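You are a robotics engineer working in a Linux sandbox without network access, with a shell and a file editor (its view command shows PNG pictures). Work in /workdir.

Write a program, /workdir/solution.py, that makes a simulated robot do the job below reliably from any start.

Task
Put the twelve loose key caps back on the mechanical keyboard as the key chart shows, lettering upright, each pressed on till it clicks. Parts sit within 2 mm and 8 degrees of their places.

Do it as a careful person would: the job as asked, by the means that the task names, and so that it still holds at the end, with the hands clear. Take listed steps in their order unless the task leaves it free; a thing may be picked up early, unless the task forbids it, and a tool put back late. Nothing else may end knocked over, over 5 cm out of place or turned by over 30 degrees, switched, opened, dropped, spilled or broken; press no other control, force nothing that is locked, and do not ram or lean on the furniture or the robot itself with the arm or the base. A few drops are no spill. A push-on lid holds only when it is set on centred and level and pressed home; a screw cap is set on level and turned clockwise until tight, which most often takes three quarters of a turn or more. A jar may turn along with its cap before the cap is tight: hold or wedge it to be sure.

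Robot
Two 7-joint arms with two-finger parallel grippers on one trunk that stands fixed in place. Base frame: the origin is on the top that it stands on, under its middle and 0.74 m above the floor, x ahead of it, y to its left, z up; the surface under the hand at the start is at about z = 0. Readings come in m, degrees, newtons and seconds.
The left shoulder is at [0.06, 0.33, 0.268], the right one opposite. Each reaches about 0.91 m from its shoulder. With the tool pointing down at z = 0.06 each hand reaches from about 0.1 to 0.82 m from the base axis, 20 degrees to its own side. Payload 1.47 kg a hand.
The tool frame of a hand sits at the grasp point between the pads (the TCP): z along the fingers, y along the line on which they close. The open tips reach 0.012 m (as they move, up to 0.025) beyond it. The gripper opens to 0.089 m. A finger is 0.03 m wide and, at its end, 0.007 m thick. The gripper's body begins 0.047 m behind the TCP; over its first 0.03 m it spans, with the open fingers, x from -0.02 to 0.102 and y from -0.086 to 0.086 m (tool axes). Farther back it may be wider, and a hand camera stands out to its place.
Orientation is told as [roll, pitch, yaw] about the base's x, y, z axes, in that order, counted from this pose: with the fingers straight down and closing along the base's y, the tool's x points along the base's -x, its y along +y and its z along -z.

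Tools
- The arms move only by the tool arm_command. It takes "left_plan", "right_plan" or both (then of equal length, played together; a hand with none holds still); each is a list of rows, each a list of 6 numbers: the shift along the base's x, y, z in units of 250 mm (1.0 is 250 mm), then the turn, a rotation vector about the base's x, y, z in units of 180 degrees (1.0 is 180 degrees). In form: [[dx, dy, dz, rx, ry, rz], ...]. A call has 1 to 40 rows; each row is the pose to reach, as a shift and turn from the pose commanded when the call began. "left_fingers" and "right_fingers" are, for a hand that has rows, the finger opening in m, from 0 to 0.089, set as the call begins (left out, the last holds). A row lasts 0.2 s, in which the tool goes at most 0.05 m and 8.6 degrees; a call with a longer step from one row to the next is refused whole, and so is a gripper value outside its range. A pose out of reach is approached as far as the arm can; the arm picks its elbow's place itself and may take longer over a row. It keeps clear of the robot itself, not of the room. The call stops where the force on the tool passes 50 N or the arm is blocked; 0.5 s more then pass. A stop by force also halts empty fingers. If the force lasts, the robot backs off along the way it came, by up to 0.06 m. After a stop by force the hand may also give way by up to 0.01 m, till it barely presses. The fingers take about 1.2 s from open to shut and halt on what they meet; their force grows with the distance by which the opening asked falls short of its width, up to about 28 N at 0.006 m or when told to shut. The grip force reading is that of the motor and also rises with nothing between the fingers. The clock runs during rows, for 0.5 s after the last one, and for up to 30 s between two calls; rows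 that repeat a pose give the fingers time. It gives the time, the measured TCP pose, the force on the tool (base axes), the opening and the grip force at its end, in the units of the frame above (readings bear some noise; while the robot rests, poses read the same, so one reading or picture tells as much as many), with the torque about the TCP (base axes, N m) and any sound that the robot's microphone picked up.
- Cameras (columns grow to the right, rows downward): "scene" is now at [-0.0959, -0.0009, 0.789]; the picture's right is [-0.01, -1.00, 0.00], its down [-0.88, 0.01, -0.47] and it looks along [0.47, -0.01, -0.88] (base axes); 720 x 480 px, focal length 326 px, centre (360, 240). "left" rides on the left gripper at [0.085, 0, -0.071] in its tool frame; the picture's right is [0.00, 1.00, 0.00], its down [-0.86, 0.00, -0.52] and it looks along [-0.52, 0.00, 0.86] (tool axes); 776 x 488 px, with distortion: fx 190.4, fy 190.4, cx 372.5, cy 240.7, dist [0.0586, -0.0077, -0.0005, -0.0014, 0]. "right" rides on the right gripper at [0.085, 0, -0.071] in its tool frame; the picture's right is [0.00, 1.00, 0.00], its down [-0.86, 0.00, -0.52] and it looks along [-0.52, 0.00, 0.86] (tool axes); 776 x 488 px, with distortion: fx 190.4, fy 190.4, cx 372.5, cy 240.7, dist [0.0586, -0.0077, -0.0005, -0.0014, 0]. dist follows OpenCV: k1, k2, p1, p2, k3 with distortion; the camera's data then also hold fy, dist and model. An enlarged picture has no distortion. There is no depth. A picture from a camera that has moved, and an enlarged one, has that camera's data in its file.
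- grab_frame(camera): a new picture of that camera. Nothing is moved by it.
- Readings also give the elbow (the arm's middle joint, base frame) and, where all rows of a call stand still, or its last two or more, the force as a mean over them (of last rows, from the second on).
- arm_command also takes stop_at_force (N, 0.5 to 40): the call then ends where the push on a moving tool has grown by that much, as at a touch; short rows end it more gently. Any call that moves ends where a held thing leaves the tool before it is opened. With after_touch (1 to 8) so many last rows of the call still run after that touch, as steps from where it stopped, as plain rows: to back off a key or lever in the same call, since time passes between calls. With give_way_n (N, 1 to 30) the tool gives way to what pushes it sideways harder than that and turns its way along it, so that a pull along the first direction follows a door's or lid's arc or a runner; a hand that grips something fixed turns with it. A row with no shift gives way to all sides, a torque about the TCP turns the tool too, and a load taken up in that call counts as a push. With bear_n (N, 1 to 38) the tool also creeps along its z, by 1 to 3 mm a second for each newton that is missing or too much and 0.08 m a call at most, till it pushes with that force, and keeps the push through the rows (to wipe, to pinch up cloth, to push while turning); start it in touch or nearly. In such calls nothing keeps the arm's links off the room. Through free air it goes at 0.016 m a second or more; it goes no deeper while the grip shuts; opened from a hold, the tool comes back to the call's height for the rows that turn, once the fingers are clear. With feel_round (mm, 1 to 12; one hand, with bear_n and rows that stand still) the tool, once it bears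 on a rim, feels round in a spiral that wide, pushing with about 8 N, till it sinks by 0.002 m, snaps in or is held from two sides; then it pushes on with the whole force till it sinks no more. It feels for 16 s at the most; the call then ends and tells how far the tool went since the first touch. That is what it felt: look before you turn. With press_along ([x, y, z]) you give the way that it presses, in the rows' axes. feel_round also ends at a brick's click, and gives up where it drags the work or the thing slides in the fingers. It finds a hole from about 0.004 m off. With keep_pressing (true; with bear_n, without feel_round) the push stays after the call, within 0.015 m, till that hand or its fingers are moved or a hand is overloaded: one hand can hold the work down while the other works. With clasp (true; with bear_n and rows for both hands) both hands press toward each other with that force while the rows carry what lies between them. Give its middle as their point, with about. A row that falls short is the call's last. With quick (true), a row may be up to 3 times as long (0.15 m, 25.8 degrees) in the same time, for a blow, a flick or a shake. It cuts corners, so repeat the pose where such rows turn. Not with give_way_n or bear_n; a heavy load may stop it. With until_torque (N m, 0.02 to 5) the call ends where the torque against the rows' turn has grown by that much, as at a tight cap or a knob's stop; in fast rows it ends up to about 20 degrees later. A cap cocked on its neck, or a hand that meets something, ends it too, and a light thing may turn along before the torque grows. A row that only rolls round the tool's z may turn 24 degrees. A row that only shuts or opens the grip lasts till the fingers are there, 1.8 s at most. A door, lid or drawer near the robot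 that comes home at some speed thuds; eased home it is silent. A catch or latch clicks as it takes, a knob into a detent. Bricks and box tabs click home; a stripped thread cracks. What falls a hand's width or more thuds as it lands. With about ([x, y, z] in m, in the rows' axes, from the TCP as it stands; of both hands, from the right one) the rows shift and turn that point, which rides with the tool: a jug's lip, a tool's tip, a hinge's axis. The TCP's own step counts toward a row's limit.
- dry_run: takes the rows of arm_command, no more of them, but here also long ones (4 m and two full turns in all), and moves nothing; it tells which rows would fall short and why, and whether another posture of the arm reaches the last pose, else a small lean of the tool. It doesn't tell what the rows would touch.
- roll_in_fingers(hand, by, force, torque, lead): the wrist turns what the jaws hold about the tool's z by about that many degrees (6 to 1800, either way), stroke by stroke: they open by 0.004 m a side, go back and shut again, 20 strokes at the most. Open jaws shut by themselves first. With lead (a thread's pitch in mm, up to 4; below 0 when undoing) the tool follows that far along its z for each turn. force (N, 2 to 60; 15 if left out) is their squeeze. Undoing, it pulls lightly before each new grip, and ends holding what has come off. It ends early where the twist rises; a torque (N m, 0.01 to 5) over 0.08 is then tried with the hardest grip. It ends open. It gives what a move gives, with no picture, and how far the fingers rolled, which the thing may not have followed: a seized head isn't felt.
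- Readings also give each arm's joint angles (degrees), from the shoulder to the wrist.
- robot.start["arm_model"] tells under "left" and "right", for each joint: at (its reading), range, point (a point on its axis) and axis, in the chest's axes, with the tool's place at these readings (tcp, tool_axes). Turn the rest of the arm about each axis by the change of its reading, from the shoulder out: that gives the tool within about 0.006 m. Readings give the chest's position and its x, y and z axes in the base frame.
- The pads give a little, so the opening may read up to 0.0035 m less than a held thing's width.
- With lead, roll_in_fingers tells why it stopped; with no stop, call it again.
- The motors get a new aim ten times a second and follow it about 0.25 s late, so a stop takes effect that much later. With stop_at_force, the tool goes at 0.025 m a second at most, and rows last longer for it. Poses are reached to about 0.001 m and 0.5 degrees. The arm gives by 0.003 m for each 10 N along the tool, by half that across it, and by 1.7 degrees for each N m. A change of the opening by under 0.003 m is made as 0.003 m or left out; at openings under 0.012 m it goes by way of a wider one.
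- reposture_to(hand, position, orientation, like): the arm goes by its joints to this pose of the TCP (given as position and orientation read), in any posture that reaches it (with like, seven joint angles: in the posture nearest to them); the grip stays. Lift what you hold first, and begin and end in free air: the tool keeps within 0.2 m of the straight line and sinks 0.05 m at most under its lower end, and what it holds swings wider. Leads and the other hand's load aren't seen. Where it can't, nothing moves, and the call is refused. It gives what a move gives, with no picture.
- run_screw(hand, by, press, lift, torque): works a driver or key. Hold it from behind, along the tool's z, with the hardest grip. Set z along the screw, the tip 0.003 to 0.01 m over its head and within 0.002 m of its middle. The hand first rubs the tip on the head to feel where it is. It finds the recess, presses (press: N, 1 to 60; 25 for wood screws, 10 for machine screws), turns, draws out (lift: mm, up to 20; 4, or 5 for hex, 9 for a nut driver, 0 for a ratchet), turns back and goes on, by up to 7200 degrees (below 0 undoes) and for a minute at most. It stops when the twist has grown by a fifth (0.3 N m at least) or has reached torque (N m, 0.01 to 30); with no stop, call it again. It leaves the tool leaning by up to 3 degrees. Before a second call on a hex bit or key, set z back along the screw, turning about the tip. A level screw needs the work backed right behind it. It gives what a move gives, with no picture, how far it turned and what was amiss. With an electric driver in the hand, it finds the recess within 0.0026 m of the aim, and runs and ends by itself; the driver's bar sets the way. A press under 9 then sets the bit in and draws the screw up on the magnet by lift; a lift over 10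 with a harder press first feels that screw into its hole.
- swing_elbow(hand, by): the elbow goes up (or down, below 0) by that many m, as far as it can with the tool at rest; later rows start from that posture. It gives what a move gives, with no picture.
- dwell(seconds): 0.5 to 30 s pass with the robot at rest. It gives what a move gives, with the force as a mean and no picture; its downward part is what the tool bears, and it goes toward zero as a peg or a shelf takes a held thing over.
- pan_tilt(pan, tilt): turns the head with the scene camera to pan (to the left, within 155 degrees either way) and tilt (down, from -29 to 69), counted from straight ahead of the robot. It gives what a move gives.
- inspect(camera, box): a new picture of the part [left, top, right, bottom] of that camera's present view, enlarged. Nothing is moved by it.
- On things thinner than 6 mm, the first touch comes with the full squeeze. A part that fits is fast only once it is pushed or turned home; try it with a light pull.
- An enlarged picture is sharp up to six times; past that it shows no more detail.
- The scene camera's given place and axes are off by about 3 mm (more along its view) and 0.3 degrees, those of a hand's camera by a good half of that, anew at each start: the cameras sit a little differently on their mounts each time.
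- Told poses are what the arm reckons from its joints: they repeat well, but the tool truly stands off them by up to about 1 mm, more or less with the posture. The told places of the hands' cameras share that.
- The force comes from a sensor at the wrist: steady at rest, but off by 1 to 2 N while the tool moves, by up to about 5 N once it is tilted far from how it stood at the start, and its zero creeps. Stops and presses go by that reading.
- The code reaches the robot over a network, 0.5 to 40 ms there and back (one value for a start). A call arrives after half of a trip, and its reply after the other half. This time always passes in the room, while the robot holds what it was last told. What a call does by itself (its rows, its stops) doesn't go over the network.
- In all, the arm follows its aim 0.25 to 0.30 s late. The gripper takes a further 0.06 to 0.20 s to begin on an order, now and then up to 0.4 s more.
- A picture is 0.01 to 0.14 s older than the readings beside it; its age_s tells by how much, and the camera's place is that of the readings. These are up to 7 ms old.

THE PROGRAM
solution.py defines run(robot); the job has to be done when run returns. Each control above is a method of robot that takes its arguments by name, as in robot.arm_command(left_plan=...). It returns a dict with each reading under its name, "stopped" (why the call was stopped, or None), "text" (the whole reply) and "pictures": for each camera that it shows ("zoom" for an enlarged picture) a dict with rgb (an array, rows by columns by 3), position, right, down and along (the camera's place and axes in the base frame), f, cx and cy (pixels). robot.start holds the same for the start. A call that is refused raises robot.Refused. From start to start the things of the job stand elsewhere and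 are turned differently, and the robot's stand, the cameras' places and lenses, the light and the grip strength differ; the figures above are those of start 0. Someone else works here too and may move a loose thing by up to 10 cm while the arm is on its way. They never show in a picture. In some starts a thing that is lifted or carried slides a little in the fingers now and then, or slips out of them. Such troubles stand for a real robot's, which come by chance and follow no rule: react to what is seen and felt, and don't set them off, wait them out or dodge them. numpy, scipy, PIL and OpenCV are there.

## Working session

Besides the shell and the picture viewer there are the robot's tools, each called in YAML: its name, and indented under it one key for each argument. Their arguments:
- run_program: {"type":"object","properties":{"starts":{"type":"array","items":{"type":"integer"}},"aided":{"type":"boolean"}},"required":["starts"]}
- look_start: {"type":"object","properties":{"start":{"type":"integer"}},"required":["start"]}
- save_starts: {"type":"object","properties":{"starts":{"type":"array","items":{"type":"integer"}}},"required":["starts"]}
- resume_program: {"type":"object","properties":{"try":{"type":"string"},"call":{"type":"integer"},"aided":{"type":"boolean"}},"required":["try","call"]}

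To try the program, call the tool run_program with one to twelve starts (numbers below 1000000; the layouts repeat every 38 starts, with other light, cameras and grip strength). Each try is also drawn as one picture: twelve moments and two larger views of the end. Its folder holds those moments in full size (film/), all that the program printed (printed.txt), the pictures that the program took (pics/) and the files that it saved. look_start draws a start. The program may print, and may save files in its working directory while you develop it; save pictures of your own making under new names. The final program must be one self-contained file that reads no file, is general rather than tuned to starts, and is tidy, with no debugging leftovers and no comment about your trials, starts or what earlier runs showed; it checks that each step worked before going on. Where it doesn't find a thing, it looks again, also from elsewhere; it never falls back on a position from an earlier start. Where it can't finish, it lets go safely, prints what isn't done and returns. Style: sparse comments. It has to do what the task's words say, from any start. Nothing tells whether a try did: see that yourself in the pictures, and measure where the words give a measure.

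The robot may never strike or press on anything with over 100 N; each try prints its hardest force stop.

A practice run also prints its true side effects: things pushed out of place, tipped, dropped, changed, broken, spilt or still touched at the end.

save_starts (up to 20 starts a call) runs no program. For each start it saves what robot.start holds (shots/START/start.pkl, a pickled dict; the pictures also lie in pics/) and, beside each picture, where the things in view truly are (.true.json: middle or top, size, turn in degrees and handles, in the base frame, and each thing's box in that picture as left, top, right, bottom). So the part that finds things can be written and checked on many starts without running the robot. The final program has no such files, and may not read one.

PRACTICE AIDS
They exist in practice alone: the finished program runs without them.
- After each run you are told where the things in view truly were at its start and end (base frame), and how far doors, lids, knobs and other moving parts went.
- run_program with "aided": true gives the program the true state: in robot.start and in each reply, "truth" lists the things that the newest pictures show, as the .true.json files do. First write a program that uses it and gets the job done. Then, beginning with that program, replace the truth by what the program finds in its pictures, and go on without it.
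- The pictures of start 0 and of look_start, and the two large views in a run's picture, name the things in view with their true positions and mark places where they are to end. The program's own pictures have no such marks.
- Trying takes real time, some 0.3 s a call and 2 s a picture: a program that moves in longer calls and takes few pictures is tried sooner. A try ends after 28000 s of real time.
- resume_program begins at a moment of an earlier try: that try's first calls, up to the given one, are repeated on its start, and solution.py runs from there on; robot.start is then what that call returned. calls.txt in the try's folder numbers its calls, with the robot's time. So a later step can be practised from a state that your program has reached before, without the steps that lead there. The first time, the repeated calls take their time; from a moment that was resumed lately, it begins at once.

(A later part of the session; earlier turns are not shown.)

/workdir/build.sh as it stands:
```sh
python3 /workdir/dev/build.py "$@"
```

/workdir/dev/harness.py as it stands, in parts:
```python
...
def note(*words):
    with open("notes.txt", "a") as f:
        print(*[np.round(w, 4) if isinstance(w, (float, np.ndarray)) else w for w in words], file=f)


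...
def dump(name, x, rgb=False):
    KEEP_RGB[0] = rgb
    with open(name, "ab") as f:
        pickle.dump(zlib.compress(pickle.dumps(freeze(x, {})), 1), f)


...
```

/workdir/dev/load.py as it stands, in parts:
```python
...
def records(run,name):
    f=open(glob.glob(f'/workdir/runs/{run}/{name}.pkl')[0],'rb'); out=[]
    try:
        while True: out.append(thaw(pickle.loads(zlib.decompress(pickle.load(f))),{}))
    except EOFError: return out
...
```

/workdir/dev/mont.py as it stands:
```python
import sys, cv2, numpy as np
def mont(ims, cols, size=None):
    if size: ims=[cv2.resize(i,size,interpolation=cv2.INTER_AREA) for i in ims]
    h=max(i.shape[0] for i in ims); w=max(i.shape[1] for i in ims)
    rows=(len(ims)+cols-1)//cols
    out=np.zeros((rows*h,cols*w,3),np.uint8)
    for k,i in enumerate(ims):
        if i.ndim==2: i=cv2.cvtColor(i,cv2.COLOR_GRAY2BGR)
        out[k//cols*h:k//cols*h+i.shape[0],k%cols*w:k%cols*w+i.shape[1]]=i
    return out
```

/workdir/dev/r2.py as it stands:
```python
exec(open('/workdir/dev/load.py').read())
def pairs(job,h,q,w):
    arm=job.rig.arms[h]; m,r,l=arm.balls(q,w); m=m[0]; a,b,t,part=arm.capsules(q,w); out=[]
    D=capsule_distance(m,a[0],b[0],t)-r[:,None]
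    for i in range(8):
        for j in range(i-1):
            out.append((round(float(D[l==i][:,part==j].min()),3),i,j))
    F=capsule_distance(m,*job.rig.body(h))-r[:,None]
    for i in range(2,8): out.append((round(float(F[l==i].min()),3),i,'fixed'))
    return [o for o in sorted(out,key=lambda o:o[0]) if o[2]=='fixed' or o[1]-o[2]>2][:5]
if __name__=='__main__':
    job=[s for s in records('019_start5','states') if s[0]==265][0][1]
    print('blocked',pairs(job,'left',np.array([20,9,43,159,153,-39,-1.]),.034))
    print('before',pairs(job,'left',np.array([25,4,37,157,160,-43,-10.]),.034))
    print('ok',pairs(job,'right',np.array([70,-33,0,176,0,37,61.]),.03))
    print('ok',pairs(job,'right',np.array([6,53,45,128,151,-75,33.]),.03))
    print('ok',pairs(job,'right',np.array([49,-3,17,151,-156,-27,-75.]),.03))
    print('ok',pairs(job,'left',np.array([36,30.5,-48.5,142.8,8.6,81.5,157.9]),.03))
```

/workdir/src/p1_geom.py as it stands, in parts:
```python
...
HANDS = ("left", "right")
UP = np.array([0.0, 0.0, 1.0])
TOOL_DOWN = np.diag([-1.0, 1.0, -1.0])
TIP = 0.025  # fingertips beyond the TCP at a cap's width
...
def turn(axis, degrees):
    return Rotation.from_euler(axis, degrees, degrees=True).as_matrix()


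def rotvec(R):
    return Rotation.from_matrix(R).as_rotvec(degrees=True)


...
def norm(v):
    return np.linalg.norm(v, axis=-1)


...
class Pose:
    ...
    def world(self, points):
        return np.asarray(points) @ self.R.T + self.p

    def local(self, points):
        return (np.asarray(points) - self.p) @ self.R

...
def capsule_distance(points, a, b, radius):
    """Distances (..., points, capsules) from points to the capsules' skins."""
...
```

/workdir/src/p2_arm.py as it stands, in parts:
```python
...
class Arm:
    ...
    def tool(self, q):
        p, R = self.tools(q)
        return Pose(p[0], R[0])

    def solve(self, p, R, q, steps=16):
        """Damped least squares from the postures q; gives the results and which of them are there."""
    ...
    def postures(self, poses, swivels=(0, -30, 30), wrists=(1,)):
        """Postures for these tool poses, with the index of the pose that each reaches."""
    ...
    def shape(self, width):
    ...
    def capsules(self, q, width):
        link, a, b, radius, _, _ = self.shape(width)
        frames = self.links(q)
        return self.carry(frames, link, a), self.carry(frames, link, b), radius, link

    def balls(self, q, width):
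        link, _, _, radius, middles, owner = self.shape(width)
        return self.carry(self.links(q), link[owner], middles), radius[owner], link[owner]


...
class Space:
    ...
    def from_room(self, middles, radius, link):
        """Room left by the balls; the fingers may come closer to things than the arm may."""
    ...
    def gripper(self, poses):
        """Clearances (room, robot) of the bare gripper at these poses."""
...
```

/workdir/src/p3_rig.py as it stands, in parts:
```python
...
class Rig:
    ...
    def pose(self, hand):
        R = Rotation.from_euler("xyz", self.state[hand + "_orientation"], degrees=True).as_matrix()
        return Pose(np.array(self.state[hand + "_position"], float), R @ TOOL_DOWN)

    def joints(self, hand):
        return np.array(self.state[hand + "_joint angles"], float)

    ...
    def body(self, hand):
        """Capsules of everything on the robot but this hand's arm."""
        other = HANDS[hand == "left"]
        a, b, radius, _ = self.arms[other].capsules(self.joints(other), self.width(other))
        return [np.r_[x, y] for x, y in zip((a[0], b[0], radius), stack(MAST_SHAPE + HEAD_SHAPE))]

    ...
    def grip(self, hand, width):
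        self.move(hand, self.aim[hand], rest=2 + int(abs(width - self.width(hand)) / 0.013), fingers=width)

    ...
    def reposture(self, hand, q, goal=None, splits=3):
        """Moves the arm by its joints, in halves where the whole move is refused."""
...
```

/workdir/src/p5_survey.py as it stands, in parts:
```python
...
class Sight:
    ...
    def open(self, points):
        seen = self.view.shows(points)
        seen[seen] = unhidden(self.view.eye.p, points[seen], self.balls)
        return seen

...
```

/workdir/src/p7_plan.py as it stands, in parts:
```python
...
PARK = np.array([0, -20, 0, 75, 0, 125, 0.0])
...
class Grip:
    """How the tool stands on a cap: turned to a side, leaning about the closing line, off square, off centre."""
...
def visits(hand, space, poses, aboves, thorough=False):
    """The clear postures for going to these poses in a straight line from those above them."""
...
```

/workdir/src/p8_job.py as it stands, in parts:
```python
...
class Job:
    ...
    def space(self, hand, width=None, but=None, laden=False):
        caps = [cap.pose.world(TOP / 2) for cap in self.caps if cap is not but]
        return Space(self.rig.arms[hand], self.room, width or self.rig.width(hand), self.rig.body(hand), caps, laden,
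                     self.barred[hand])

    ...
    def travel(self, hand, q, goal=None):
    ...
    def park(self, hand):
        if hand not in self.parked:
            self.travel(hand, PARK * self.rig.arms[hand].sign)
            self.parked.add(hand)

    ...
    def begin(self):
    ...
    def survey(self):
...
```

View /tmp/a.png

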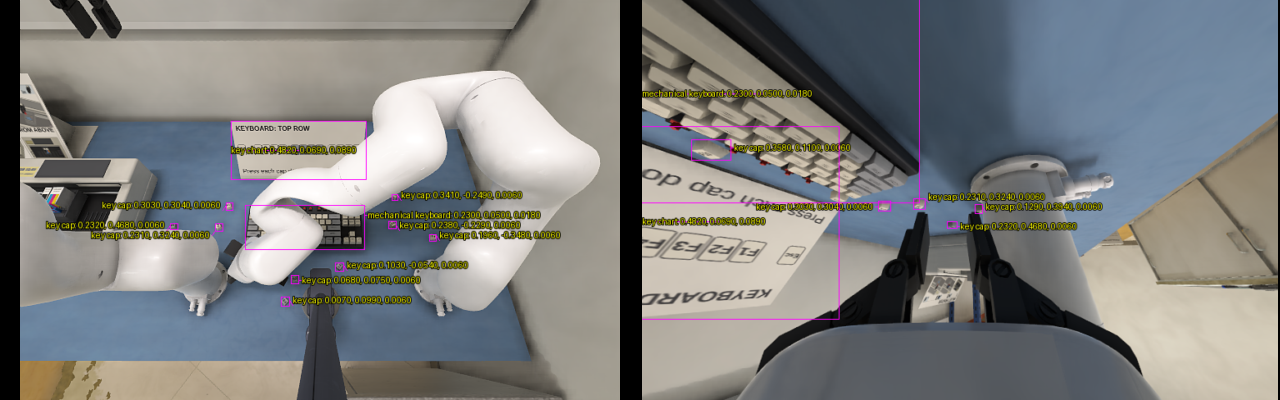

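```bash
cd /workdir; cat > dev/x3.py <<'E'
def experiment(job):
    rig = job.rig; rig.state = rig.robot.start
    rig.state = rig.robot.dwell(seconds=0.5)
    show = lambda: print({k: v for k, v in rig.state.items() if k.endswith(("force", "angles", "position", "torque")) or k in ("stopped", "t")})
    show()
    q = np.array([40.0, 13.0, 41.0, 124.0, -63.0, 33.0, -89.0])
    print(rig.reposture("right", q, None, 0)); show()
    print([l for l in rig.state['text'].split('\n') if not l.startswith(('left_','right_','chest'))])
    print(rig.reposture("right", q, None, 0)); show()
E
sh build.sh exp=x3.py resume=025_start33:0
```

```text
1652 lines
```

resume_program:
  try: "025_start33"
  call: 104
  aided: true

```text
start 33: the program ran to its end; ended at 72 s after 3 calls; force stops 0; side effects: none; picture: runs/026_start33/film.png
truly, at the start (base frame, m): key cap middle [0.303, 0.304, 0.006], turned -70.0 degrees; key cap middle [0.231, 0.324, 0.006], turned -149.0 degrees; key cap middle [0.244, -0.367, 0.006], turned 84.0 degrees; key cap middle [0.238, -0.229, 0.006], turned -57.0 degrees; key cap middle [0.068, 0.075, 0.006], turned 107.0 degrees; key cap middle [0.232, 0.468, 0.006], turned -76.0 degrees; key cap middle [0.103, -0.054, 0.006], turned 139.0 degrees; key cap middle [0.007, 0.099, 0.006], turned 46.0 degrees; key cap middle [0.358, 0.11, 0.006], turned 161.0 degrees; key cap middle [0.341, -0.249, 0.006], turned -131.0 degrees; key cap middle [0.359, 0.028, 0.006], turned -72.0 degrees; key chart middle [0.482, 0.069, 0.089], turned -90.0 degrees; mechanical keyboard middle [0.23, 0.05, 0.018], turned -90.0 degrees
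truly, at the end (base frame, m): key cap middle [0.303, 0.304, 0.006], turned -70.0 degrees; key cap middle [0.231, 0.324, 0.006], turned -149.0 degrees; key cap middle [0.196, -0.348, 0.006], turned 84.0 degrees; key cap middle [0.238, -0.229, 0.006], turned -57.0 degrees; key cap middle [0.068, 0.075, 0.006], turned 107.0 degrees; key cap middle [0.232, 0.468, 0.006], turned -76.0 degrees; key cap middle [0.103, -0.054, 0.006], turned 139.0 degrees; key cap middle [0.007, 0.099, 0.006], turned 46.0 degrees; key cap middle [0.129, 0.394, 0.006], turned -173.0 degrees; key cap middle [0.358, 0.11, 0.006], turned 161.0 degrees; key cap middle [0.341, -0.249, 0.006], turned -131.0 degrees; key cap middle [0.359, 0.028, 0.006], turned -72.0 degrees; mechanical keyboard middle [0.23, 0.05, 0.018], turned -90.0 degrees; key chart middle [0.482, 0.069, 0.089], turned -90.0 degrees
{'stopped': None, 't': 69.1, 'left_position': [0.3215, 0.3286, 0.574], 'left_force': [-0.2, 0.1, 0.4], 'left_mean force': [-0.23, 0.2, 0.36], 'left_ft_torque': [-0.04, -0.03, 0.0], 'left_grasp_force': 0.0, 'left_joint angles': [0.8, -20.0, -0.3, 75.1, -0.2, 124.9, 0.4], 'right_position': [0.0917, 0.2038, 0.1098], 'right_force': [-0.2, -0.2, -0.1], 'right_mean force': [-0.08, -0.29, -0.22], 'right_ft_torque': [0.04, 0.03, -0.03], 'right_grasp_force': 0.2, 'right_joint angles': [42.3, 17.0, 44.8, 129.9, -69.0, 23.3, -99.6], 'chest position': [0.0002, -0.0001, 0.268]}
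None
{'stopped': None, 't': 70.8, 'left_position': [0.3214, 0.3287, 0.574], 'left_force': [-0.2, 0.2, 0.4], 'left_ft_torque': [-0.04, -0.02, 0.0], 'left_grasp_force': 0.0, 'left_joint angles': [0.8, -20.0, -0.3, 75.1, -0.2, 124.9, 0.4], 'right_position': [0.2013, 0.2134, 0.1618], 'right_force': [-0.3, 0.3, -0.5], 'right_ft_torque': [0.01, 0.0, -0.07], 'right_grasp_force': 0.1, 'right_joint angles': [40.1, 13.0, 40.9, 124.1, -63.1, 32.8, -88.7], 'chest position': [0.0002, -0.0001, 0.268]}
['t: 70.8', 'head pan, tilt: [-0.1, 62.0]', 'stops so far: 1']
None
{'stopped': None, 't': 72.3, 'left_position': [0.3214, 0.3287, 0.574], 'left_force': [-0.2, 0.3, 0.3], 'left_ft_torque': [-0.05, -0.03, 0.0], 'left_grasp_force': 0.1, 'left_joint angles': [0.8, -20.0, -0.3, 75.1, -0.2, 124.9, 0.4], 'right_position': [0.2023, 0.2134, 0.1628], 'right_force': [-0.2, 0.2, -0.3], 'right_ft_torque': [0.01, 0.03, -0.06], 'right_grasp_force': 0.1, 'right_joint angles': [39.9, 12.9, 40.9, 124.0, -62.8, 32.7, -89.0], 'chest position': [0.0002, -0.0001, 0.268]}
```

```bash
cd /workdir; cat > dev/r4.py <<'E'
exec(open('/workdir/dev/r2.py').read().split("if __name__")[0])
run,num=sys.argv[1],int(sys.argv[2])
sts=[s for s in records(run,'states') if any(c.number==num for c in s[1].caps)]
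call,job=sts[-1]; print(call,job.room.desk)
cap=[c for c in job.caps if c.number==num][0]; print(cap.pose.p,cap.pose.yaw)
for hand in HANDS:
    other=HANDS[hand=='left']; job.rig.state[other+'_joint angles']=list(PARK*job.rig.arms[other].sign)
    sp=job.space(hand,.034,but=cap); arm=sp.arm
    grips=[Grip(s,l,k) for s in (0,90,180,270) for l in (-36,-30,-24,-12,0,24,34,44,54,62) for k in (-37,-30,-15,0,15,30,37)]
    poses=[cap.pose*g.tool() for g in grips]
    room,rob=sp.gripper(poses)
    ok=np.flatnonzero((room>0)&(rob>-.002))
    if not len(ok): continue
    q,ix=arm.postures([poses[i] for i in ok],(0,-25,25,-55,55,-80,80),(1,-1)); ix=ok[ix]
    if not len(q): print(hand,'no ik',len(ok)); continue
    m,r,l=arm.balls(q,.034)
    ro=sp.from_room(m[:,l>1],r[l>1],l[l>1])
    sel=(l>1)&(r>0.0075)
    rb=(capsule_distance(m[:,sel],*sp.fixed).min(2)-r[sel]).min(1)
    a,b,t,part=arm.capsules(q,.034)
    for mv,met in ((sel&(l>4),part<3),(sel&(l==7),(part==3)|(part==4))):
        rb=np.minimum(rb,(capsule_distance(m[:,mv],a[:,met],b[:,met],t[met]).min(2)-r[mv]).min(1))
    seen=set()
    for i in np.argsort(-np.minimum(ro+.015,rb)):
        if ix[i] in seen or ro[i]<0 or rb[i]<.005: continue
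        seen.add(ix[i]); g=grips[ix[i]]
        if len(seen)<14: print(hand,(g.side,g.lean,g.skew),'finger %.3f room %.3f robot %.3f'%(rob[ix[i]],ro[i],rb[i]),q[i].round().astype(int))
E
python3 dev/r4.py 024_start34 5; python3 dev/r4.py 024_start8 5;  python3 dev/r4.py 024_start8 8; python3 dev/r4.py 024_start5 9
```

```text
557 [[-0.135 -0.73 ]
 [ 0.69   1.115]]
[ 0.0468 -0.4021 -0.    ] -92.28414388117498
left no ik 18
right (180, -36, -15) finger -0.000 room 0.011 robot 0.032 [-127  -19   27  175   12   59   -7]
right (180, -36, 0) finger -0.001 room 0.011 robot 0.031 [-50 -26 -56 174 -26  63  17]
right (0, 54, 15) finger 0.002 room 0.011 robot 0.030 [-173  -51  106  157   38   82  136]
right (0, 54, -30) finger 0.002 room 0.011 robot 0.030 [-134   44   19  135  173  -57   16]
right (0, 54, -37) finger 0.000 room 0.011 robot 0.029 [-122   42   -1  136 -173  -56   -1]
right (0, 54, 0) finger 0.006 room 0.011 robot 0.032 [  42  -58 -130  138  145  -68   44]
right (0, 54, -15) finger 0.007 room 0.011 robot 0.032 [  30  -58 -130  138  147  -66   46]
right (0, 54, 30) finger -0.002 room 0.011 robot 0.027 [-69  42  -2 137 173 -55  -2]
right (0, 62, 15) finger 0.005 room 0.011 robot 0.041 [-173  -77  110  148   46  101  122]
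right (0, 62, 30) finger 0.000 room 0.011 robot 0.034 [-105   19   31  154  -17   73 -173]
right (0, 62, -30) finger 0.005 room 0.011 robot 0.041 [-114   50   -4  129 -173  -63   -3]
right (0, 62, -15) finger 0.010 room 0.011 robot 0.046 [-78  19 -25 152   9  73 173]
right (270, 62, 37) finger -0.002 room 0.011 robot 0.030 [-156   16   20  156    5   70 -173]
572 [[-0.135 -0.535]
 [ 0.675  1.145]]
[-0.0427 -0.0662  0.    ] 140.05882985572572
left (270, -30, 30) finger 0.001 room 0.011 robot 0.029 [ 61  42  49 108 -26  76  24]
left (270, -36, 15) finger 0.007 room 0.011 robot 0.030 [ 67  48  49 101 -33  87  16]
left (270, -36, 0) finger 0.007 room 0.011 robot 0.030 [152  46 -48 105  18  77 -36]
left (90, 44, 15) finger 0.009 room 0.011 robot 0.030 [  71   57   50   90  -35   99 -162]
left (90, 44, 0) finger 0.009 room 0.011 robot 0.030 [150  54 -48  95  17  87 144]
left (90, 54, 0) finger 0.014 room 0.011 robot 0.045 [146  63 -47  82  16 100 144]
left (90, 54, 30) finger 0.008 room 0.011 robot 0.030 [134  67 -49  74  33 113 159]
left (90, 54, -15) finger 0.008 room 0.011 robot 0.031 [137  50 -24  91  -7  90 151]
left (90, 54, 15) finger 0.013 room 0.011 robot 0.049 [139  66 -47  76  24 108 152]
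left (90, 62, -15) finger 0.012 room 0.011 robot 0.042 [137  58 -24  80  -8 100 151]
left (90, 62, -30) finger 0.008 room 0.011 robot 0.028 [143  52 -23  92 -17  90 148]
left (90, 62, 15) finger 0.017 room 0.011 robot 0.027 [133  74 -46  62  24 119 152]
left (90, 62, 0) finger 0.017 room 0.011 robot 0.054 [142  71 -46  69  15 111 144]
right (270, -30, 15) finger 0.006 room 0.011 robot 0.034 [ -94  -30 -116  164   86  -56  173]
right (270, -24, 15) finger 0.006 room 0.011 robot 0.028 [ 76 -15  38 172 -67  10 -65]
right (270, -30, 30) finger 0.001 room 0.011 robot 0.029 [ -97  -20 -115  173   72  -48  173]
right (270, -36, 0) finger 0.007 room 0.011 robot 0.030 [ -31  -22 -173  152  111  -40  173]
right (270, -36, 37) finger 0.000 room 0.011 robot 0.029 [ 124  -13  -11  173 -128   22  -30]
right (270, -36, 15) finger 0.007 room 0.011 robot 0.038 [ 31 -28 133 162 111 -16 171]
right (270, -36, 30) finger 0.002 room 0.011 robot 0.032 [ 125  -12   -8  173 -115   25  -32]
right (90, 44, 37) finger 0.002 room 0.011 robot 0.029 [ 166  -20  -49  179 -129   43  150]
right (90, 44, 15) finger 0.009 room 0.011 robot 0.030 [ 33 -36 141 162 107 -20   6]
right (90, 44, 30) finger 0.004 room 0.011 robot 0.030 [ 107  -11   21  175 -117   31  162]
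right (90, 44, 0) finger 0.009 room 0.011 robot 0.030 [155  29   6 151 110 -47   2]
right (270, -30, 37) finger -0.001 room 0.011 robot 0.026 [  87  -11   22  168 -127    9  -31]
right (90, 54, 30) finger 0.008 room 0.011 robot 0.038 [-148  -16  -75  178 -116   64  165]
572 [[-0.135 -0.535]
 [ 0.675  1.145]]
[0.0139 0.0835 0.    ] -117.83135148413352
left (0, -12, 15) finger 0.015 room 0.012 robot 0.027 [ 82 -21  40 179  60  11 140]
left (0, -12, 30) finger 0.012 room 0.012 robot 0.028 [ 76 -22  49 179  58  11 161]
left (0, -12, 0) finger 0.009 room 0.012 robot 0.027 [   4   -7   75  160 -128  -19  -87]
left (0, -12, 37) finger 0.009 room 0.012 robot 0.027 [ 64 -29  67 177  69  18 162]
left (0, -30, -15) finger 0.004 room 0.011 robot 0.029 [ 72 -23  32 179 105  27  51]
left (0, -24, 0) finger 0.007 room 0.011 robot 0.032 [ 63 -31  61 179 110  25  82]
left (0, -24, 30) finger 0.010 room 0.011 robot 0.035 [ 102  -14  -16  172 -130    4  -53]
left (0, -24, 15) finger 0.013 room 0.011 robot 0.038 [ 114  -10  -19  165 -173   -1  -16]
left (0, -24, 37) finger 0.007 room 0.011 robot 0.032 [  93  -15   -5  174 -119    5  -55]
left (0, -36, -15) finger 0.005 room 0.011 robot 0.033 [ 99 -20  -6 179 111  22  32]
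left (0, -30, 0) finger 0.008 room 0.011 robot 0.029 [ 73 -25  44 179 126  20  58]
left (90, -30, -37) finger 0.004 room 0.011 robot 0.029 [ 54 -32 108 175 106   1 173]
left (0, -30, 37) finger 0.008 room 0.011 robot 0.027 [ 56 -33  94 172 141   6 113]
right (0, -12, 15) finger 0.015 room 0.012 robot 0.027 [ 47  27  48 128 -22  48  34]
right (0, -12, 30) finger 0.012 room 0.012 robot 0.028 [ 42  31  55 126 -32  52  27]
right (0, -12, 0) finger 0.009 room 0.012 robot 0.027 [  64   52   45   93  149  -60 -124]
right (0, -12, 37) finger 0.009 room 0.012 robot 0.027 [  69   54   45   91  142  -65 -153]
right (0, -24, 30) finger 0.010 room 0.011 robot 0.035 [ 51  38  49 114 -27  68  24]
right (0, -24, 0) finger 0.007 room 0.011 robot 0.032 [ 39  40  55 118 -23  61  46]
right (0, -24, 15) finger 0.013 room 0.011 robot 0.038 [ 43  42  56 115 -28  67  37]
right (0, -24, 37) finger 0.007 room 0.011 robot 0.032 [  74   66   45   74  142  -82 -157]
right (0, -30, 30) finger 0.010 room 0.011 robot 0.031 [ 48  49  56 106 -34  80  29]
right (0, -30, 37) finger 0.008 room 0.011 robot 0.036 [ 75  34  25 107 -14  72   8]
right (0, -30, -15) finger 0.004 room 0.011 robot 0.029 [109  29 -24 116  32  67  18]
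right (0, -30, 0) finger 0.008 room 0.011 robot 0.029 [ 40  46  55 112 -22  69  46]
right (90, -30, -37) finger 0.004 room 0.011 robot 0.029 [ 78  33  24 109 -20  72  -1]
179 [[-0.185 -0.53 ]
 [ 0.63   1.145]]
[ 0.0406  0.2541 -0.    ] 95.7935433621264
left (0, -36, 0) finger -0.000 room 0.011 robot 0.031 [ 69 -18  27 174  15  59  -4]
left (0, -30, -37) finger -0.001 room 0.011 robot 0.028 [ 77 -35  52 178  28  61 -27]
left (90, 54, 15) finger -0.001 room 0.011 robot 0.025 [154  41  -8 138 173 -54  -6]
left (0, -36, -37) finger 0.000 room 0.010 robot 0.033 [138 -18 -27 174 -14  59   4]
left (0, -30, -30) finger 0.001 room 0.009 robot 0.029 [ 65 -41  63 177  38  66 -31]
left (0, -30, -15) finger 0.003 room 0.009 robot 0.030 [ 63 -35  53 178  33  63 -21]
left (90, 62, 15) finger -0.000 room 0.009 robot 0.026 [147  49   1 132 168 -61   1]
left (0, -36, -15) finger 0.004 room 0.009 robot 0.037 [ 55 -24  56 173  24  62 -17]
left (0, -36, -30) finger 0.003 room 0.009 robot 0.036 [ 88 -18  27 174   7  58  -9]
left (90, 54, 30) finger 0.002 room 0.008 robot 0.027 [138  42  -3 136 173 -56  -3]
left (180, 54, 0) finger 0.007 room 0.011 robot 0.023 [141  12 -48 159  14  69 173]
left (180, 54, 15) finger 0.003 room 0.007 robot 0.030 [ 173  -38 -107  159  -27   73 -144]
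left (90, 54, 37) finger 0.003 room 0.006 robot 0.034 [-110  -13 -126  160  -19   69 -173]
right (0, -36, 0) finger -0.000 room 0.011 robot 0.031 [  71   35   14  110 -133   -2  -62]
right (0, -30, -37) finger -0.001 room 0.011 robot 0.028 [ 77  52  42  96  97 -50 105]
right (90, 54, 15) finger -0.001 room 0.011 robot 0.025 [ 70  58  53 100 -98  93 141]
right (0, -36, -37) finger 0.000 room 0.010 robot 0.027 [100  30  -7 118 -83  17 -66]
right (0, -30, -30) finger 0.001 room 0.009 robot 0.029 [ 56  37  39 117 -89  30 -82]
right (0, -30, -15) finger 0.003 room 0.009 robot 0.030 [ 78  31   8 118 -81   6 -97]
right (0, -36, -15) finger 0.004 room 0.009 robot 0.037 [  92   31   -5  114 -117    2  -56]
right (0, -36, -30) finger 0.003 room 0.009 robot 0.036 [ 98  30  -8 118 -92  11 -65]
right (180, 54, 15) finger 0.003 room 0.007 robot 0.031 [  84   29    3  124  141   29 -161]
right (90, 62, 15) finger -0.000 room 0.009 robot 0.021 [150  58 -46 103 -35  45 126]
right (90, 62, 30) finger 0.004 room 0.003 robot 0.018 [141  72 -33  79 135 -46 -51]
right (0, -24, -15) finger 0.001 room 0.010 robot 0.018 [ 74  47  37  94 117 -37  64]
right (90, 54, 30) finger 0.002 room 0.008 robot 0.017 [  66   50   50  113 -105   79  138]
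```

```bash
cd /workdir; grep -n -B8 "TROUBLE the right arm finds" runs/024_start8/notes.txt | cut -c1-200 | head -12; grep -A1 "^36[01] " runs/024_start8/moves.txt | cut -c1-200;  cat > dev/r3.py <<'E'
exec(open('/workdir/dev/r2.py').read().split("if __name__")[0])
def detail(job,h,q,w=.03):
    q=np.array(q,float); arm=job.rig.arms[h]; m,r,l=arm.balls(q,w); a,b,t=job.rig.body(h)
    print(pairs(job,h,q,w)); D=capsule_distance(m[0],a,b,t)-r[:,None]
    for k in np.argsort(D.min(1))[:3]: print('  ',l[k],m[0][k],r[k],D[k].argmin(),D[k].min().round(3),a[D[k].argmin()],b[D[k].argmin()])
if __name__=='__main__':
    job=[s for s in records('024_start8','states') if s[0]==361][0][1]
    print(job.rig.joints('left'))
    for q in ([76,39,0,87,0,55,105],[79,44,0,79,0,57,98]): detail(job,'right',q)
    job=[s for s in records('024_start5','states') if s[0]==175][0][1]
    detail(job,'right',job.rig.joints('right'),.017)
E
python3 dev/r3.py
```

```text
118-@ 357 t 348.2
119-F1 [0.1805 0.305  0.    ] -109 Grip(side=270, lean=0, skew=0, offset=0) right [79. 44.  0. 79. -0. 57. 98.] 171 0.0165
120-  SPLIT @ 358 2 right [55.0, 1.0, 2.0, 141.0, -0.0, 38.0, 146.0] [67.0, 23.0, 1.0, 110.0, -0.0, 47.0, 122.0]
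121-  SPLIT @ 359 2 right [66.0, 22.0, 2.0, 110.0, -0.0, 47.0, 122.0] [79.0, 44.0, 0.0, 79.0, -0.0, 57.0, 98.0]
122-  SPLIT @ 359 1 right [66.0, 22.0, 2.0, 110.0, -0.0, 47.0, 122.0] [73.0, 33.0, 1.0, 95.0, -0.0, 52.0, 110.0]
123-  SPLIT @ 360 1 right [73.0, 34.0, 1.0, 94.0, -0.0, 52.0, 110.0] [79.0, 44.0, 0.0, 79.0, -0.0, 57.0, 98.0]
124-  SPLIT @ 360 0 right [73.0, 34.0, 1.0, 94.0, -0.0, 52.0, 110.0] [76.0, 39.0, 0.0, 87.0, -0.0, 54.0, 104.0]
125-  SPLIT @ 361 0 right [76.0, 39.0, 0.0, 87.0, -0.0, 55.0, 105.0] [79.0, 44.0, 0.0, 79.0, -0.0, 57.0, 98.0]
126:TROUBLE the right arm finds no way
360 352.2 rep r  at [0.2287 0.2444 0.0869] [  0.2   0.  143.3] F [ 0.   0.3 -0.2] w 0.03 [ 73  34   1  94   0  52 110]  
361 353.1 rep r  at [0.2058 0.277  0.0794] [  0.1   0.2 152.2] F [-0.7 -0.3  0.1] w 0.03 [ 76  39   0  87   0  55 105]  
362 355.4 arm r [-0.3  0.9 39.8] at [0.2055 0.277  0.1192] [  0.    0.1 152.1] F [ 0.   0.  -0.3] w 0.03 [ 76  36   1  85   0  59 105]  
[  0.7 -19.7  -0.4  74.6  -0.1 125.3   0.2]
[(0.054, 7, 'fixed'), (0.066, 6, 'fixed'), (0.126, 3, 'fixed'), (0.15, 5, 'fixed'), (0.151, 3, 0)]
   7 [0.1677 0.2885 0.1829] 0.014 0 0.054 [0.06   0.3298 0.018 ] [0.06   0.3298 0.208 ]
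   7 [0.1677 0.2884 0.1749] 0.014 0 0.054 [0.06   0.3298 0.018 ] [0.06   0.3298 0.208 ]
   7 [0.1677 0.2882 0.1669] 0.014 0 0.054 [0.06   0.3298 0.018 ] [0.06   0.3298 0.208 ]
[(0.02, 7, 'fixed'), (0.035, 6, 'fixed'), (0.106, 3, 'fixed'), (0.114, 5, 'fixed'), (0.134, 4, 'fixed')]
   7 [0.1387 0.3128 0.181 ] 0.014 0 0.02 [0.06   0.3298 0.018 ] [0.06   0.3298 0.208 ]
   7 [0.1387 0.3128 0.173 ] 0.014 0 0.02 [0.06   0.3298 0.018 ] [0.06   0.3298 0.208 ]
   7 [0.1387 0.3128 0.165 ] 0.014 0 0.02 [0.06   0.3298 0.018 ] [0.06   0.3298 0.208 ]
[(0.024, 7, 0), (0.086, 7, 1), (0.096, 7, 2), (0.097, 7, 4), (0.135, 5, 2)]
   5 [ 0.2311 -0.0499  0.1513] 0.031 42 0.136 [-0.08  -0.013  0.098] [ 0.06  -0.013  0.098]
   5 [ 0.2423 -0.0631  0.1715] 0.031 42 0.156 [-0.08  -0.013  0.098] [ 0.06  -0.013  0.098]
   6 [ 0.2819 -0.0667  0.1241] 0.043 42 0.171 [-0.08  -0.013  0.098] [ 0.06  -0.013  0.098]
```

```bash
cd /workdir; cat > dev/x2.py <<'E'
def experiment(job):
    import re
    job.begin(); job.survey()
    rig = job.rig; rng = np.random.default_rng(1)
    dump("states.pkl", (0, job))
    sets = [("left", (.06, -.33), 45, 0.03, 260), ("left", (.06, -.33), 45, 0.089, 100), ("left", (.06, -.33), 45, 0.0, 60), ("left", (0, 0), 50, 0.03, 160),
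            ("right", (0, 0), -50, 0.03, 100), ("right", (.06, -.33), 20, 0.03, 200), ("right", (0, 0), -115, 0.03, 100)]
    for hand, centre, az0, width, count in sets:
        c = np.r_[centre, 0]
        job.park(HANDS[hand == "left"])
        poses = [Pose(c + turn("z", az0) @ [0.24 if az0 > -100 else 0.17, 0, 0.13], turn("z", y) @ TOOL_DOWN) for y in range(0, 360, 30)]
        vs = sorted(visits(hand, job.space(hand), poses, poses), key=lambda v: v.cost + abs(v.q[6]) * 3)
        try:
            job.travel(hand, vs[0].q, vs[0].above)
        except (Trouble, IndexError) as e:
            note("no", e); continue
        rig.grip(hand, width)
        good = 0
        for _ in range(count):
            az = az0 + rng.uniform(-45, 45)
            out = turn("z", az) @ [1, 0, 0]
            tilt = turn("z", az + rng.normal(0, 45)) @ [0, 1, 0] * rng.uniform(0, 75)
            R = Rotation.from_rotvec(tilt, degrees=True).as_matrix() @ turn("z", rng.uniform(-150, 150)) @ rig.aim[hand].R
            side = np.cross(UP, out) * rng.normal(0, 0.025) + UP * rng.choice([rng.uniform(0.012, 0.035), rng.uniform(-0.05, 0.2)])
            a, b = Pose(c + side + out * 0.23, R), Pose(c + side, R)
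            aim = rig.aim[hand]
            rows = [np.r_[(g.p - aim.p) / 0.25, rotvec(g.R @ aim.R.T) / 180].tolist() for g in (a, b)]
            text = rig.robot.dry_run(**{hand + "_plan": rows})["text"]
            dump("probes.pkl", dict(hand=hand, centre=centre, width=rig.width(hand), q=rig.joints(hand), aim=aim, a=a, b=b, text=text))
            good += "row 2 (row 2: the arm would meet" in text
        note(hand, centre, az0, width, good, count)
        rig.grip(hand, 0.03)
E
sh build.sh exp=x2.py
```

```text
1675 lines
```

run_program:
  starts: [16]
  aided: true

```text
start 16: the program ran to its end; ended at 64 s after 1026 calls; force stops 0; side effects: none; picture: runs/027_start16/film.png
truly, at the start (base frame, m): key cap middle [0.166, -0.076, 0.006], turned 159.0 degrees; key cap middle [0.389, -0.214, 0.006], turned 37.0 degrees; key cap middle [0.471, -0.66, 0.006], turned 118.0 degrees; key cap middle [0.161, -0.61, 0.006], turned 119.0 degrees; key cap middle [0.17, -0.416, 0.006], turned -105.0 degrees; key cap middle [0.292, -0.188, 0.006], turned -164.0 degrees; key cap middle [0.311, -0.629, 0.006], turned 1.0 degrees; key cap middle [0.195, -0.168, 0.006], turned -150.0 degrees; key cap middle [0.119, -0.106, 0.006], turned 80.0 degrees; key cap middle [0.379, -0.113, 0.006], turned 67.0 degrees; key cap middle [0.363, -0.623, 0.006], turned -169.0 degrees; key cap middle [0.411, -0.535, 0.006], turned -77.0 degrees; colour ink cartridge middle [0.321, 0.299, 0.11], turned -90.0 degrees; black ink cartridge middle [0.321, 0.326, 0.11], turned -90.0 degrees; clogged print head middle [0.316, 0.31, 0.095], turned -90.0 degrees; key chart middle [0.538, -0.409, 0.089], turned -97.0 degrees
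truly, at the end (base frame, m): key cap middle [0.166, -0.076, 0.006], turned 159.0 degrees; key cap middle [0.389, -0.214, 0.006], turned 37.0 degrees; key cap middle [0.161, -0.61, 0.006], turned 119.0 degrees; key cap middle [0.17, -0.416, 0.006], turned -105.0 degrees; key cap middle [0.292, -0.188, 0.006], turned -164.0 degrees; key cap middle [0.311, -0.629, 0.006], turned 1.0 degrees; key cap middle [0.195, -0.168, 0.006], turned -150.0 degrees; key cap middle [0.119, -0.106, 0.006], turned 80.0 degrees; key cap middle [0.379, -0.113, 0.006], turned 67.0 degrees; key cap middle [0.363, -0.623, 0.006], turned -169.0 degrees; key cap middle [0.411, -0.535, 0.006], turned -77.0 degrees; mechanical keyboard middle [0.28, -0.4, 0.018], turned -90.0 degrees
```

```bash
cd /workdir; cat runs/027_start16/notes.txt | grep -v travel | cut -c1-150; cat > dev/b1.py <<'E'
exec(open('/workdir/dev/load.py').read())
import re
job=records('027_start16','states')[0][1]
P=records('027_start16','probes'); out=[]
print(Counter(re.sub(r'short by.*','',p['text'])[:110] for p in P).most_common(8))
for p in P:
    m=re.search(r"short: row 2 \(row 2: the arm would meet (the robot's body|the other arm); short by ([\d.]+) m and ([\d.]+)",p['text'])
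    if not m: continue
    d=p['b'].p-p['a'].p; pose=Pose(p['b'].p-d/norm(d)*float(m[2]),p['b'].R)
    if float(m[2])>0.225: continue
    h=p['hand']; arm=job.rig.arms[h]; q=p['q']; ok=True
    sw=rotvec(p['a'].R@p['aim'].R.T)
    for f in np.linspace(0,1,9)[1:]:
        q,_=arm.solve(p['aim'].p+f*(p['a'].p-p['aim'].p),Rotation.from_rotvec(sw*f,degrees=True).as_matrix()@p['aim'].R,q,4)
    for f in np.linspace(0,1,5)[1:]:
        q,there=arm.solve(p['a'].p+f*(pose.p-p['a'].p),pose.R,q,6)
    out.append(dict(hand=h,centre=p['centre'],width=p['width'],p=pose.p,R=pose.R,q=q[0],there=bool(there[0]),why=m[1],deg=float(m[3]),dir=d/norm(d)))
pickle.dump(out,open('/workdir/dev/bound.pkl','wb')); print(len(out),Counter((o['hand'],o['centre'],round(o['width'],2),o['why'],o['there']) for o in out))
E
python3 dev/b1.py
```

```text
  mount left [ 85.2832   1.7288 -72.5435] 0.9625
  mount right [ 86.1226   1.4755 -72.546 ] 1.0
survey 0.8429 [ 0.2762 -0.4017  0.    ] -89.989 0.9606 [(0, 0.0), (0, 0.0), (0, 0.0), (0, 0.0), (1, 0.99), (2, 1.0), (3, 0.99), (4, 0.98), (5, 1.0), (
left (0.06, -0.33) 45 0.03 206 260
left (0.06, -0.33) 45 0.089 82 100
left (0.06, -0.33) 45 0.0 46 60
left (0, 0) 50 0.03 82 160
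right (0, 0) -50 0.03 44 100
right (0.06, -0.33) 20 0.03 177 200
right (0, 0) -115 0.03 50 100
[("left hand would fall short: row 2 (row 2: the arm would meet the robot's body; ", 329), ("right hand would fall short: row 2 (row 2: the arm would meet the robot's body; ", 271), ('left hand would fall short: row 2 (row 2: the arm would meet the other arm; ', 87), ('left hand would fall short: row 1, 2 (row 1: joint 2, 4 at its end (1 is at the shoulder); ', 58), ('right hand would fall short: row 1, 2 (row 1: joint 2, 4 at its end (1 is at the shoulder); ', 57), ("left hand would fall short: row 1, 2 (row 1: the arm would meet the robot's body; ", 48), ('left hand would fall short: row 1, 2 (row 1: the arm is stretched; ', 48), ('right hand would fall short: row 1, 2 (row 1: joint 1, 4 at its end (1 is at the shoulder); ', 26)]
686 Counter({('right', (0.06, -0.33), 0.03, "the robot's body", True): 153, ('left', (0.06, -0.33), 0.03, "the robot's body", True): 148, ('right', (0, 0), 0.03, "the robot's body", True): 93, ('left', (0, 0), 0.03, "the robot's body", True): 80, ('left', (0.06, -0.33), 0.09, "the robot's body", True): 63, ('left', (0.06, -0.33), 0.03, 'the other arm', True): 55, ('left', (0.06, -0.33), 0.0, "the robot's body", True): 34, ('right', (0.06, -0.33), 0.03, "the robot's body", False): 24, ('left', (0.06, -0.33), 0.09, 'the other arm', True): 19, ('left', (0.06, -0.33), 0.0, 'the other arm', True): 11, ('left', (0.06, -0.33), 0.03, 'the other arm', False): 2, ('left', (0, 0), 0.03, "the robot's body", False): 2, ('left', (0.06, -0.33), 0.03, "the robot's body", False): 1, ('right', (0, 0), 0.03, "the robot's body", False): 1})
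```

```bash
cd /workdir; cat > dev/b2.py <<'E'
exec(open('/workdir/dev/load.py').read())
job=records('027_start16','states')[0][1]
B=[o for o in pickle.load(open('/workdir/dev/bound.pkl','rb')) if o['there']]
rows=[]
for o in B:
    h=o['hand']; arm=job.rig.arms[h]; w=o['width']
    link,_,_,rad,mid,owner=arm.shape(w)
    m,r,l=arm.balls(o['q'],w); m=m[0]
    # exact gripper place
    t=arm.tool(o['q']); m[l==7]=Pose(o['p'],o['R']).world(t.local(m[l==7]))
    a,b,th=job.rig.body(h); A,Bb,T,part=arm.capsules(o['q'],w); k=part<3
    names=[f'o{i}' for i in range(len(a)-6)]+[f'm{i}' for i in range(6)]+[f's{i}' for i in range(k.sum())]
    a,b,th=np.r_[a,A[0][k]],np.r_[b,Bb[0][k]],np.r_[th,T[k]]
    D=capsule_distance(m,a,b,th)-r[:,None]; D[l<2]=1; D[l<5,-k.sum():]=1
    i,j=np.unravel_index(D.argmin(),D.shape)
    own=owner[i]-18
    if own>=8: own=8+(own-8)%7
    o['armclear']=D[l<7].min(); o['pair']=(int(l[i]),int(own),names[j]); o['d']=D.min()
    rows.append((o['pair'],D.min(),m[i][2]))
from collections import defaultdict
g=defaultdict(list)
for p,d,z in rows: g[p].append((d*1000,z*1000))
for p in sorted(g):
    v=np.array(g[p])
    if len(v)>=3: print(p,len(v),np.percentile(v[:,0],[0,25,50,75,100]).round(),'z',np.percentile(v[:,1],[0,50,100]).round())
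pickle.dump(B,open('/workdir/dev/bound2.pkl','wb'))
E
python3 dev/b2.py
```

```text
(4, -8, 'm4') 63 [-54. -21.  -7.   6.  34.] z [289. 438. 508.]
(4, -7, 'm4') 7 [-43. -39. -34. -31.   9.] z [226. 419. 448.]
(4, -6, 'm4') 9 [-60. -41. -38. -24.  -3.] z [237. 346. 404.]
(5, -5, 's5') 21 [-25.  -3.   8.  13.  27.] z [338. 395. 425.]
(5, -4, 'm4') 7 [-28. -26. -19. -14.  -2.] z [190. 346. 437.]
(5, -4, 'o4') 3 [-1.  3.  7. 15. 23.] z [269. 280. 282.]
(5, -4, 'o5') 21 [-48. -12.   1.   7.  14.] z [228. 279. 328.]
(5, -4, 's5') 4 [-33. -21. -16. -10.   5.] z [317. 331. 347.]
(6, -3, 'm4') 6 [-51. -29. -21. -10.  11.] z [187. 244. 317.]
(6, -3, 'o5') 4 [-5. -1.  2.  3.  3.] z [266. 275. 285.]
(6, -1, 'o5') 10 [ 4.  5. 12. 15. 20.] z [232. 258. 274.]
(7, 0, 'm2') 7 [-31. -27. -25. -22. -19.] z [ 86.  97. 103.]
(7, 0, 'm3') 3 [-29. -24. -20. -18. -16.] z [ 99. 103. 103.]
(7, 1, 'm2') 4 [-34. -24. -17. -12.  -7.] z [102. 106. 108.]
(7, 2, 'm2') 3 [-34. -33. -32. -24. -17.] z [ 90.  96. 101.]
(7, 2, 'o5') 7 [ 2.  6. 10. 12. 16.] z [202. 222. 255.]
(7, 6, 'm3') 7 [-28. -23. -20. -13. -12.] z [ 95. 108. 122.]
(7, 6, 'm4') 9 [-10.  -6.  -5.  -2.  -1.] z [120. 210. 288.]
(7, 6, 'o0') 35 [ 9. 15. 18. 21. 32.] z [ 53. 125. 220.]
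(7, 6, 'o4') 4 [11. 15. 19. 23. 26.] z [232. 268. 306.]
(7, 6, 'o5') 12 [-5. -0.  4.  8. 21.] z [199. 249. 293.]
(7, 8, 'm0') 43 [-40.  -7.  -3.   4.  11.] z [ 0. 18. 45.]
(7, 8, 'm1') 4 [-5. -2. -1. -0.  1.] z [60. 80. 96.]
(7, 8, 'm2') 3 [-16. -14. -13. -12. -11.] z [ 94.  99. 104.]
(7, 8, 'm3') 4 [-17. -17. -15. -13. -11.] z [ 96.  97. 100.]
(7, 8, 'm4') 11 [-4. -3. -2. -1.  3.] z [125. 165. 181.]
(7, 8, 'o0') 31 [16. 22. 26. 31. 40.] z [ 53.  98. 191.]
(7, 8, 'o1') 75 [-50.  -7.   8.  23.  38.] z [-43.  13.  45.]
(7, 8, 's0') 28 [17. 22. 27. 31. 39.] z [ 54. 134. 201.]
(7, 8, 's1') 63 [-41.  11.  20.  26.  36.] z [-47.  19.  41.]
(7, 9, 'm0') 10 [-37. -31. -15.  -4.  -1.] z [-29. -12.  24.]
(7, 9, 'o1') 4 [-66. -20.   4.  15.  24.] z [-24.  -5.  12.]
(7, 9, 's1') 6 [-39. -13. -11.  -3.  21.] z [-33. -29.  17.]
(7, 11, 'm2') 3 [-11. -10. -10.  -9.  -7.] z [ 90. 100. 106.]
(7, 12, 'm2') 5 [-20. -14.  -9.  -7.   5.] z [ 86.  97. 103.]
(7, 12, 'm3') 4 [-15. -11.  -3.   5.  10.] z [ 88.  98. 104.]
(7, 12, 'm4') 5 [-8. -5. -4. -3.  1.] z [142. 179. 239.]
(7, 12, 'o0') 7 [14. 20. 26. 28. 29.] z [ 74. 107. 130.]
(7, 12, 's0') 6 [17. 18. 20. 22. 25.] z [171. 195. 221.]
(7, 12, 's4') 5 [14. 18. 19. 19. 20.] z [230. 234. 247.]
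(7, 13, 'm2') 5 [-21. -20. -19. -18. -12.] z [90. 95. 99.]
(7, 14, 'm2') 4 [-19. -17. -15. -13. -11.] z [ 85. 107. 116.]
(7, 14, 'm3') 4 [-22. -20. -18. -16. -15.] z [ 98. 102. 112.]
(7, 14, 'o5') 11 [3. 4. 5. 6. 8.] z [227. 256. 278.]
(7, 14, 's4') 4 [14. 14. 14. 15. 17.] z [251. 273. 286.]
```

```bash
cd /workdir; cat > dev/b3.py <<'E'
exec(open('/workdir/dev/load.py').read())
B=pickle.load(open('/workdir/dev/bound2.pkl','rb'))
im=np.full((760,1500,3),255,np.uint8)
for ox in (0,750):
    for r in range(0,130,10): cv2.line(im,(ox+r*2,0),(ox+r*2,760),(220,220,220),1); cv2.putText(im,str(r),(ox+r*2-5,755),0,.3,(0,0,0))
    for z in range(-50,320,25): cv2.line(im,(ox,640-2*z),(ox+260,640-2*z),(220,220,220),1); cv2.putText(im,str(z),(ox+262,640-2*z),0,.3,(0,0,0))
    for r in (50,60,70,80,90): cv2.circle(im,(ox+520,380),int(r*2.2),(220,220,220),1)
for o in B:
    if o['pair'][:2] not in((7,8),(7,9)) or o['armclear']<0.01: continue
    w=o['width']/2; tip=TIP-0.055+np.sqrt(0.055**2-(w-0.009)**2)
    pts=np.array([[x,s*(w+y),tip-z] for x in np.linspace(-.015,.015,7) for s in(-1,1) for y in(0,.007) for z in (0,.01,.02)])
    P=Pose(o['p'],o['R']).world(pts)-np.r_[o['centre'],0]
    mast=o['centre']==(0,0); ox=750*mast
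    k=(norm(P[:,:2])+np.maximum(0.05-P[:,2],0)*(0 if mast else .5)).argmin(); p=P[k]*1000
    az=np.degrees(np.arctan2(p[1],p[0]))
    col=cv2.applyColorMap(np.uint8([[np.clip((az+20)*2,0,255) if not mast else (az+180)/360*255]]),cv2.COLORMAP_JET)[0,0].tolist()
    cv2.circle(im,(int(ox+2*norm(p[:2])),int(640-2*p[2])),3,col,-1 if abs(o['width']-.03)<.005 else 1)
    col=cv2.applyColorMap(np.uint8([[np.clip(p[2]+30,0,255)]]),cv2.COLORMAP_JET)[0,0].tolist()
    if p[2]>(45 if not mast else -10): cv2.circle(im,(int(ox+520+2.2*p[0]),int(380-2.2*p[1])),3,col,-1)
cv2.imwrite('/tmp/a.png',im)
E
python3 dev/b3.py
```

```text
(no output)
```

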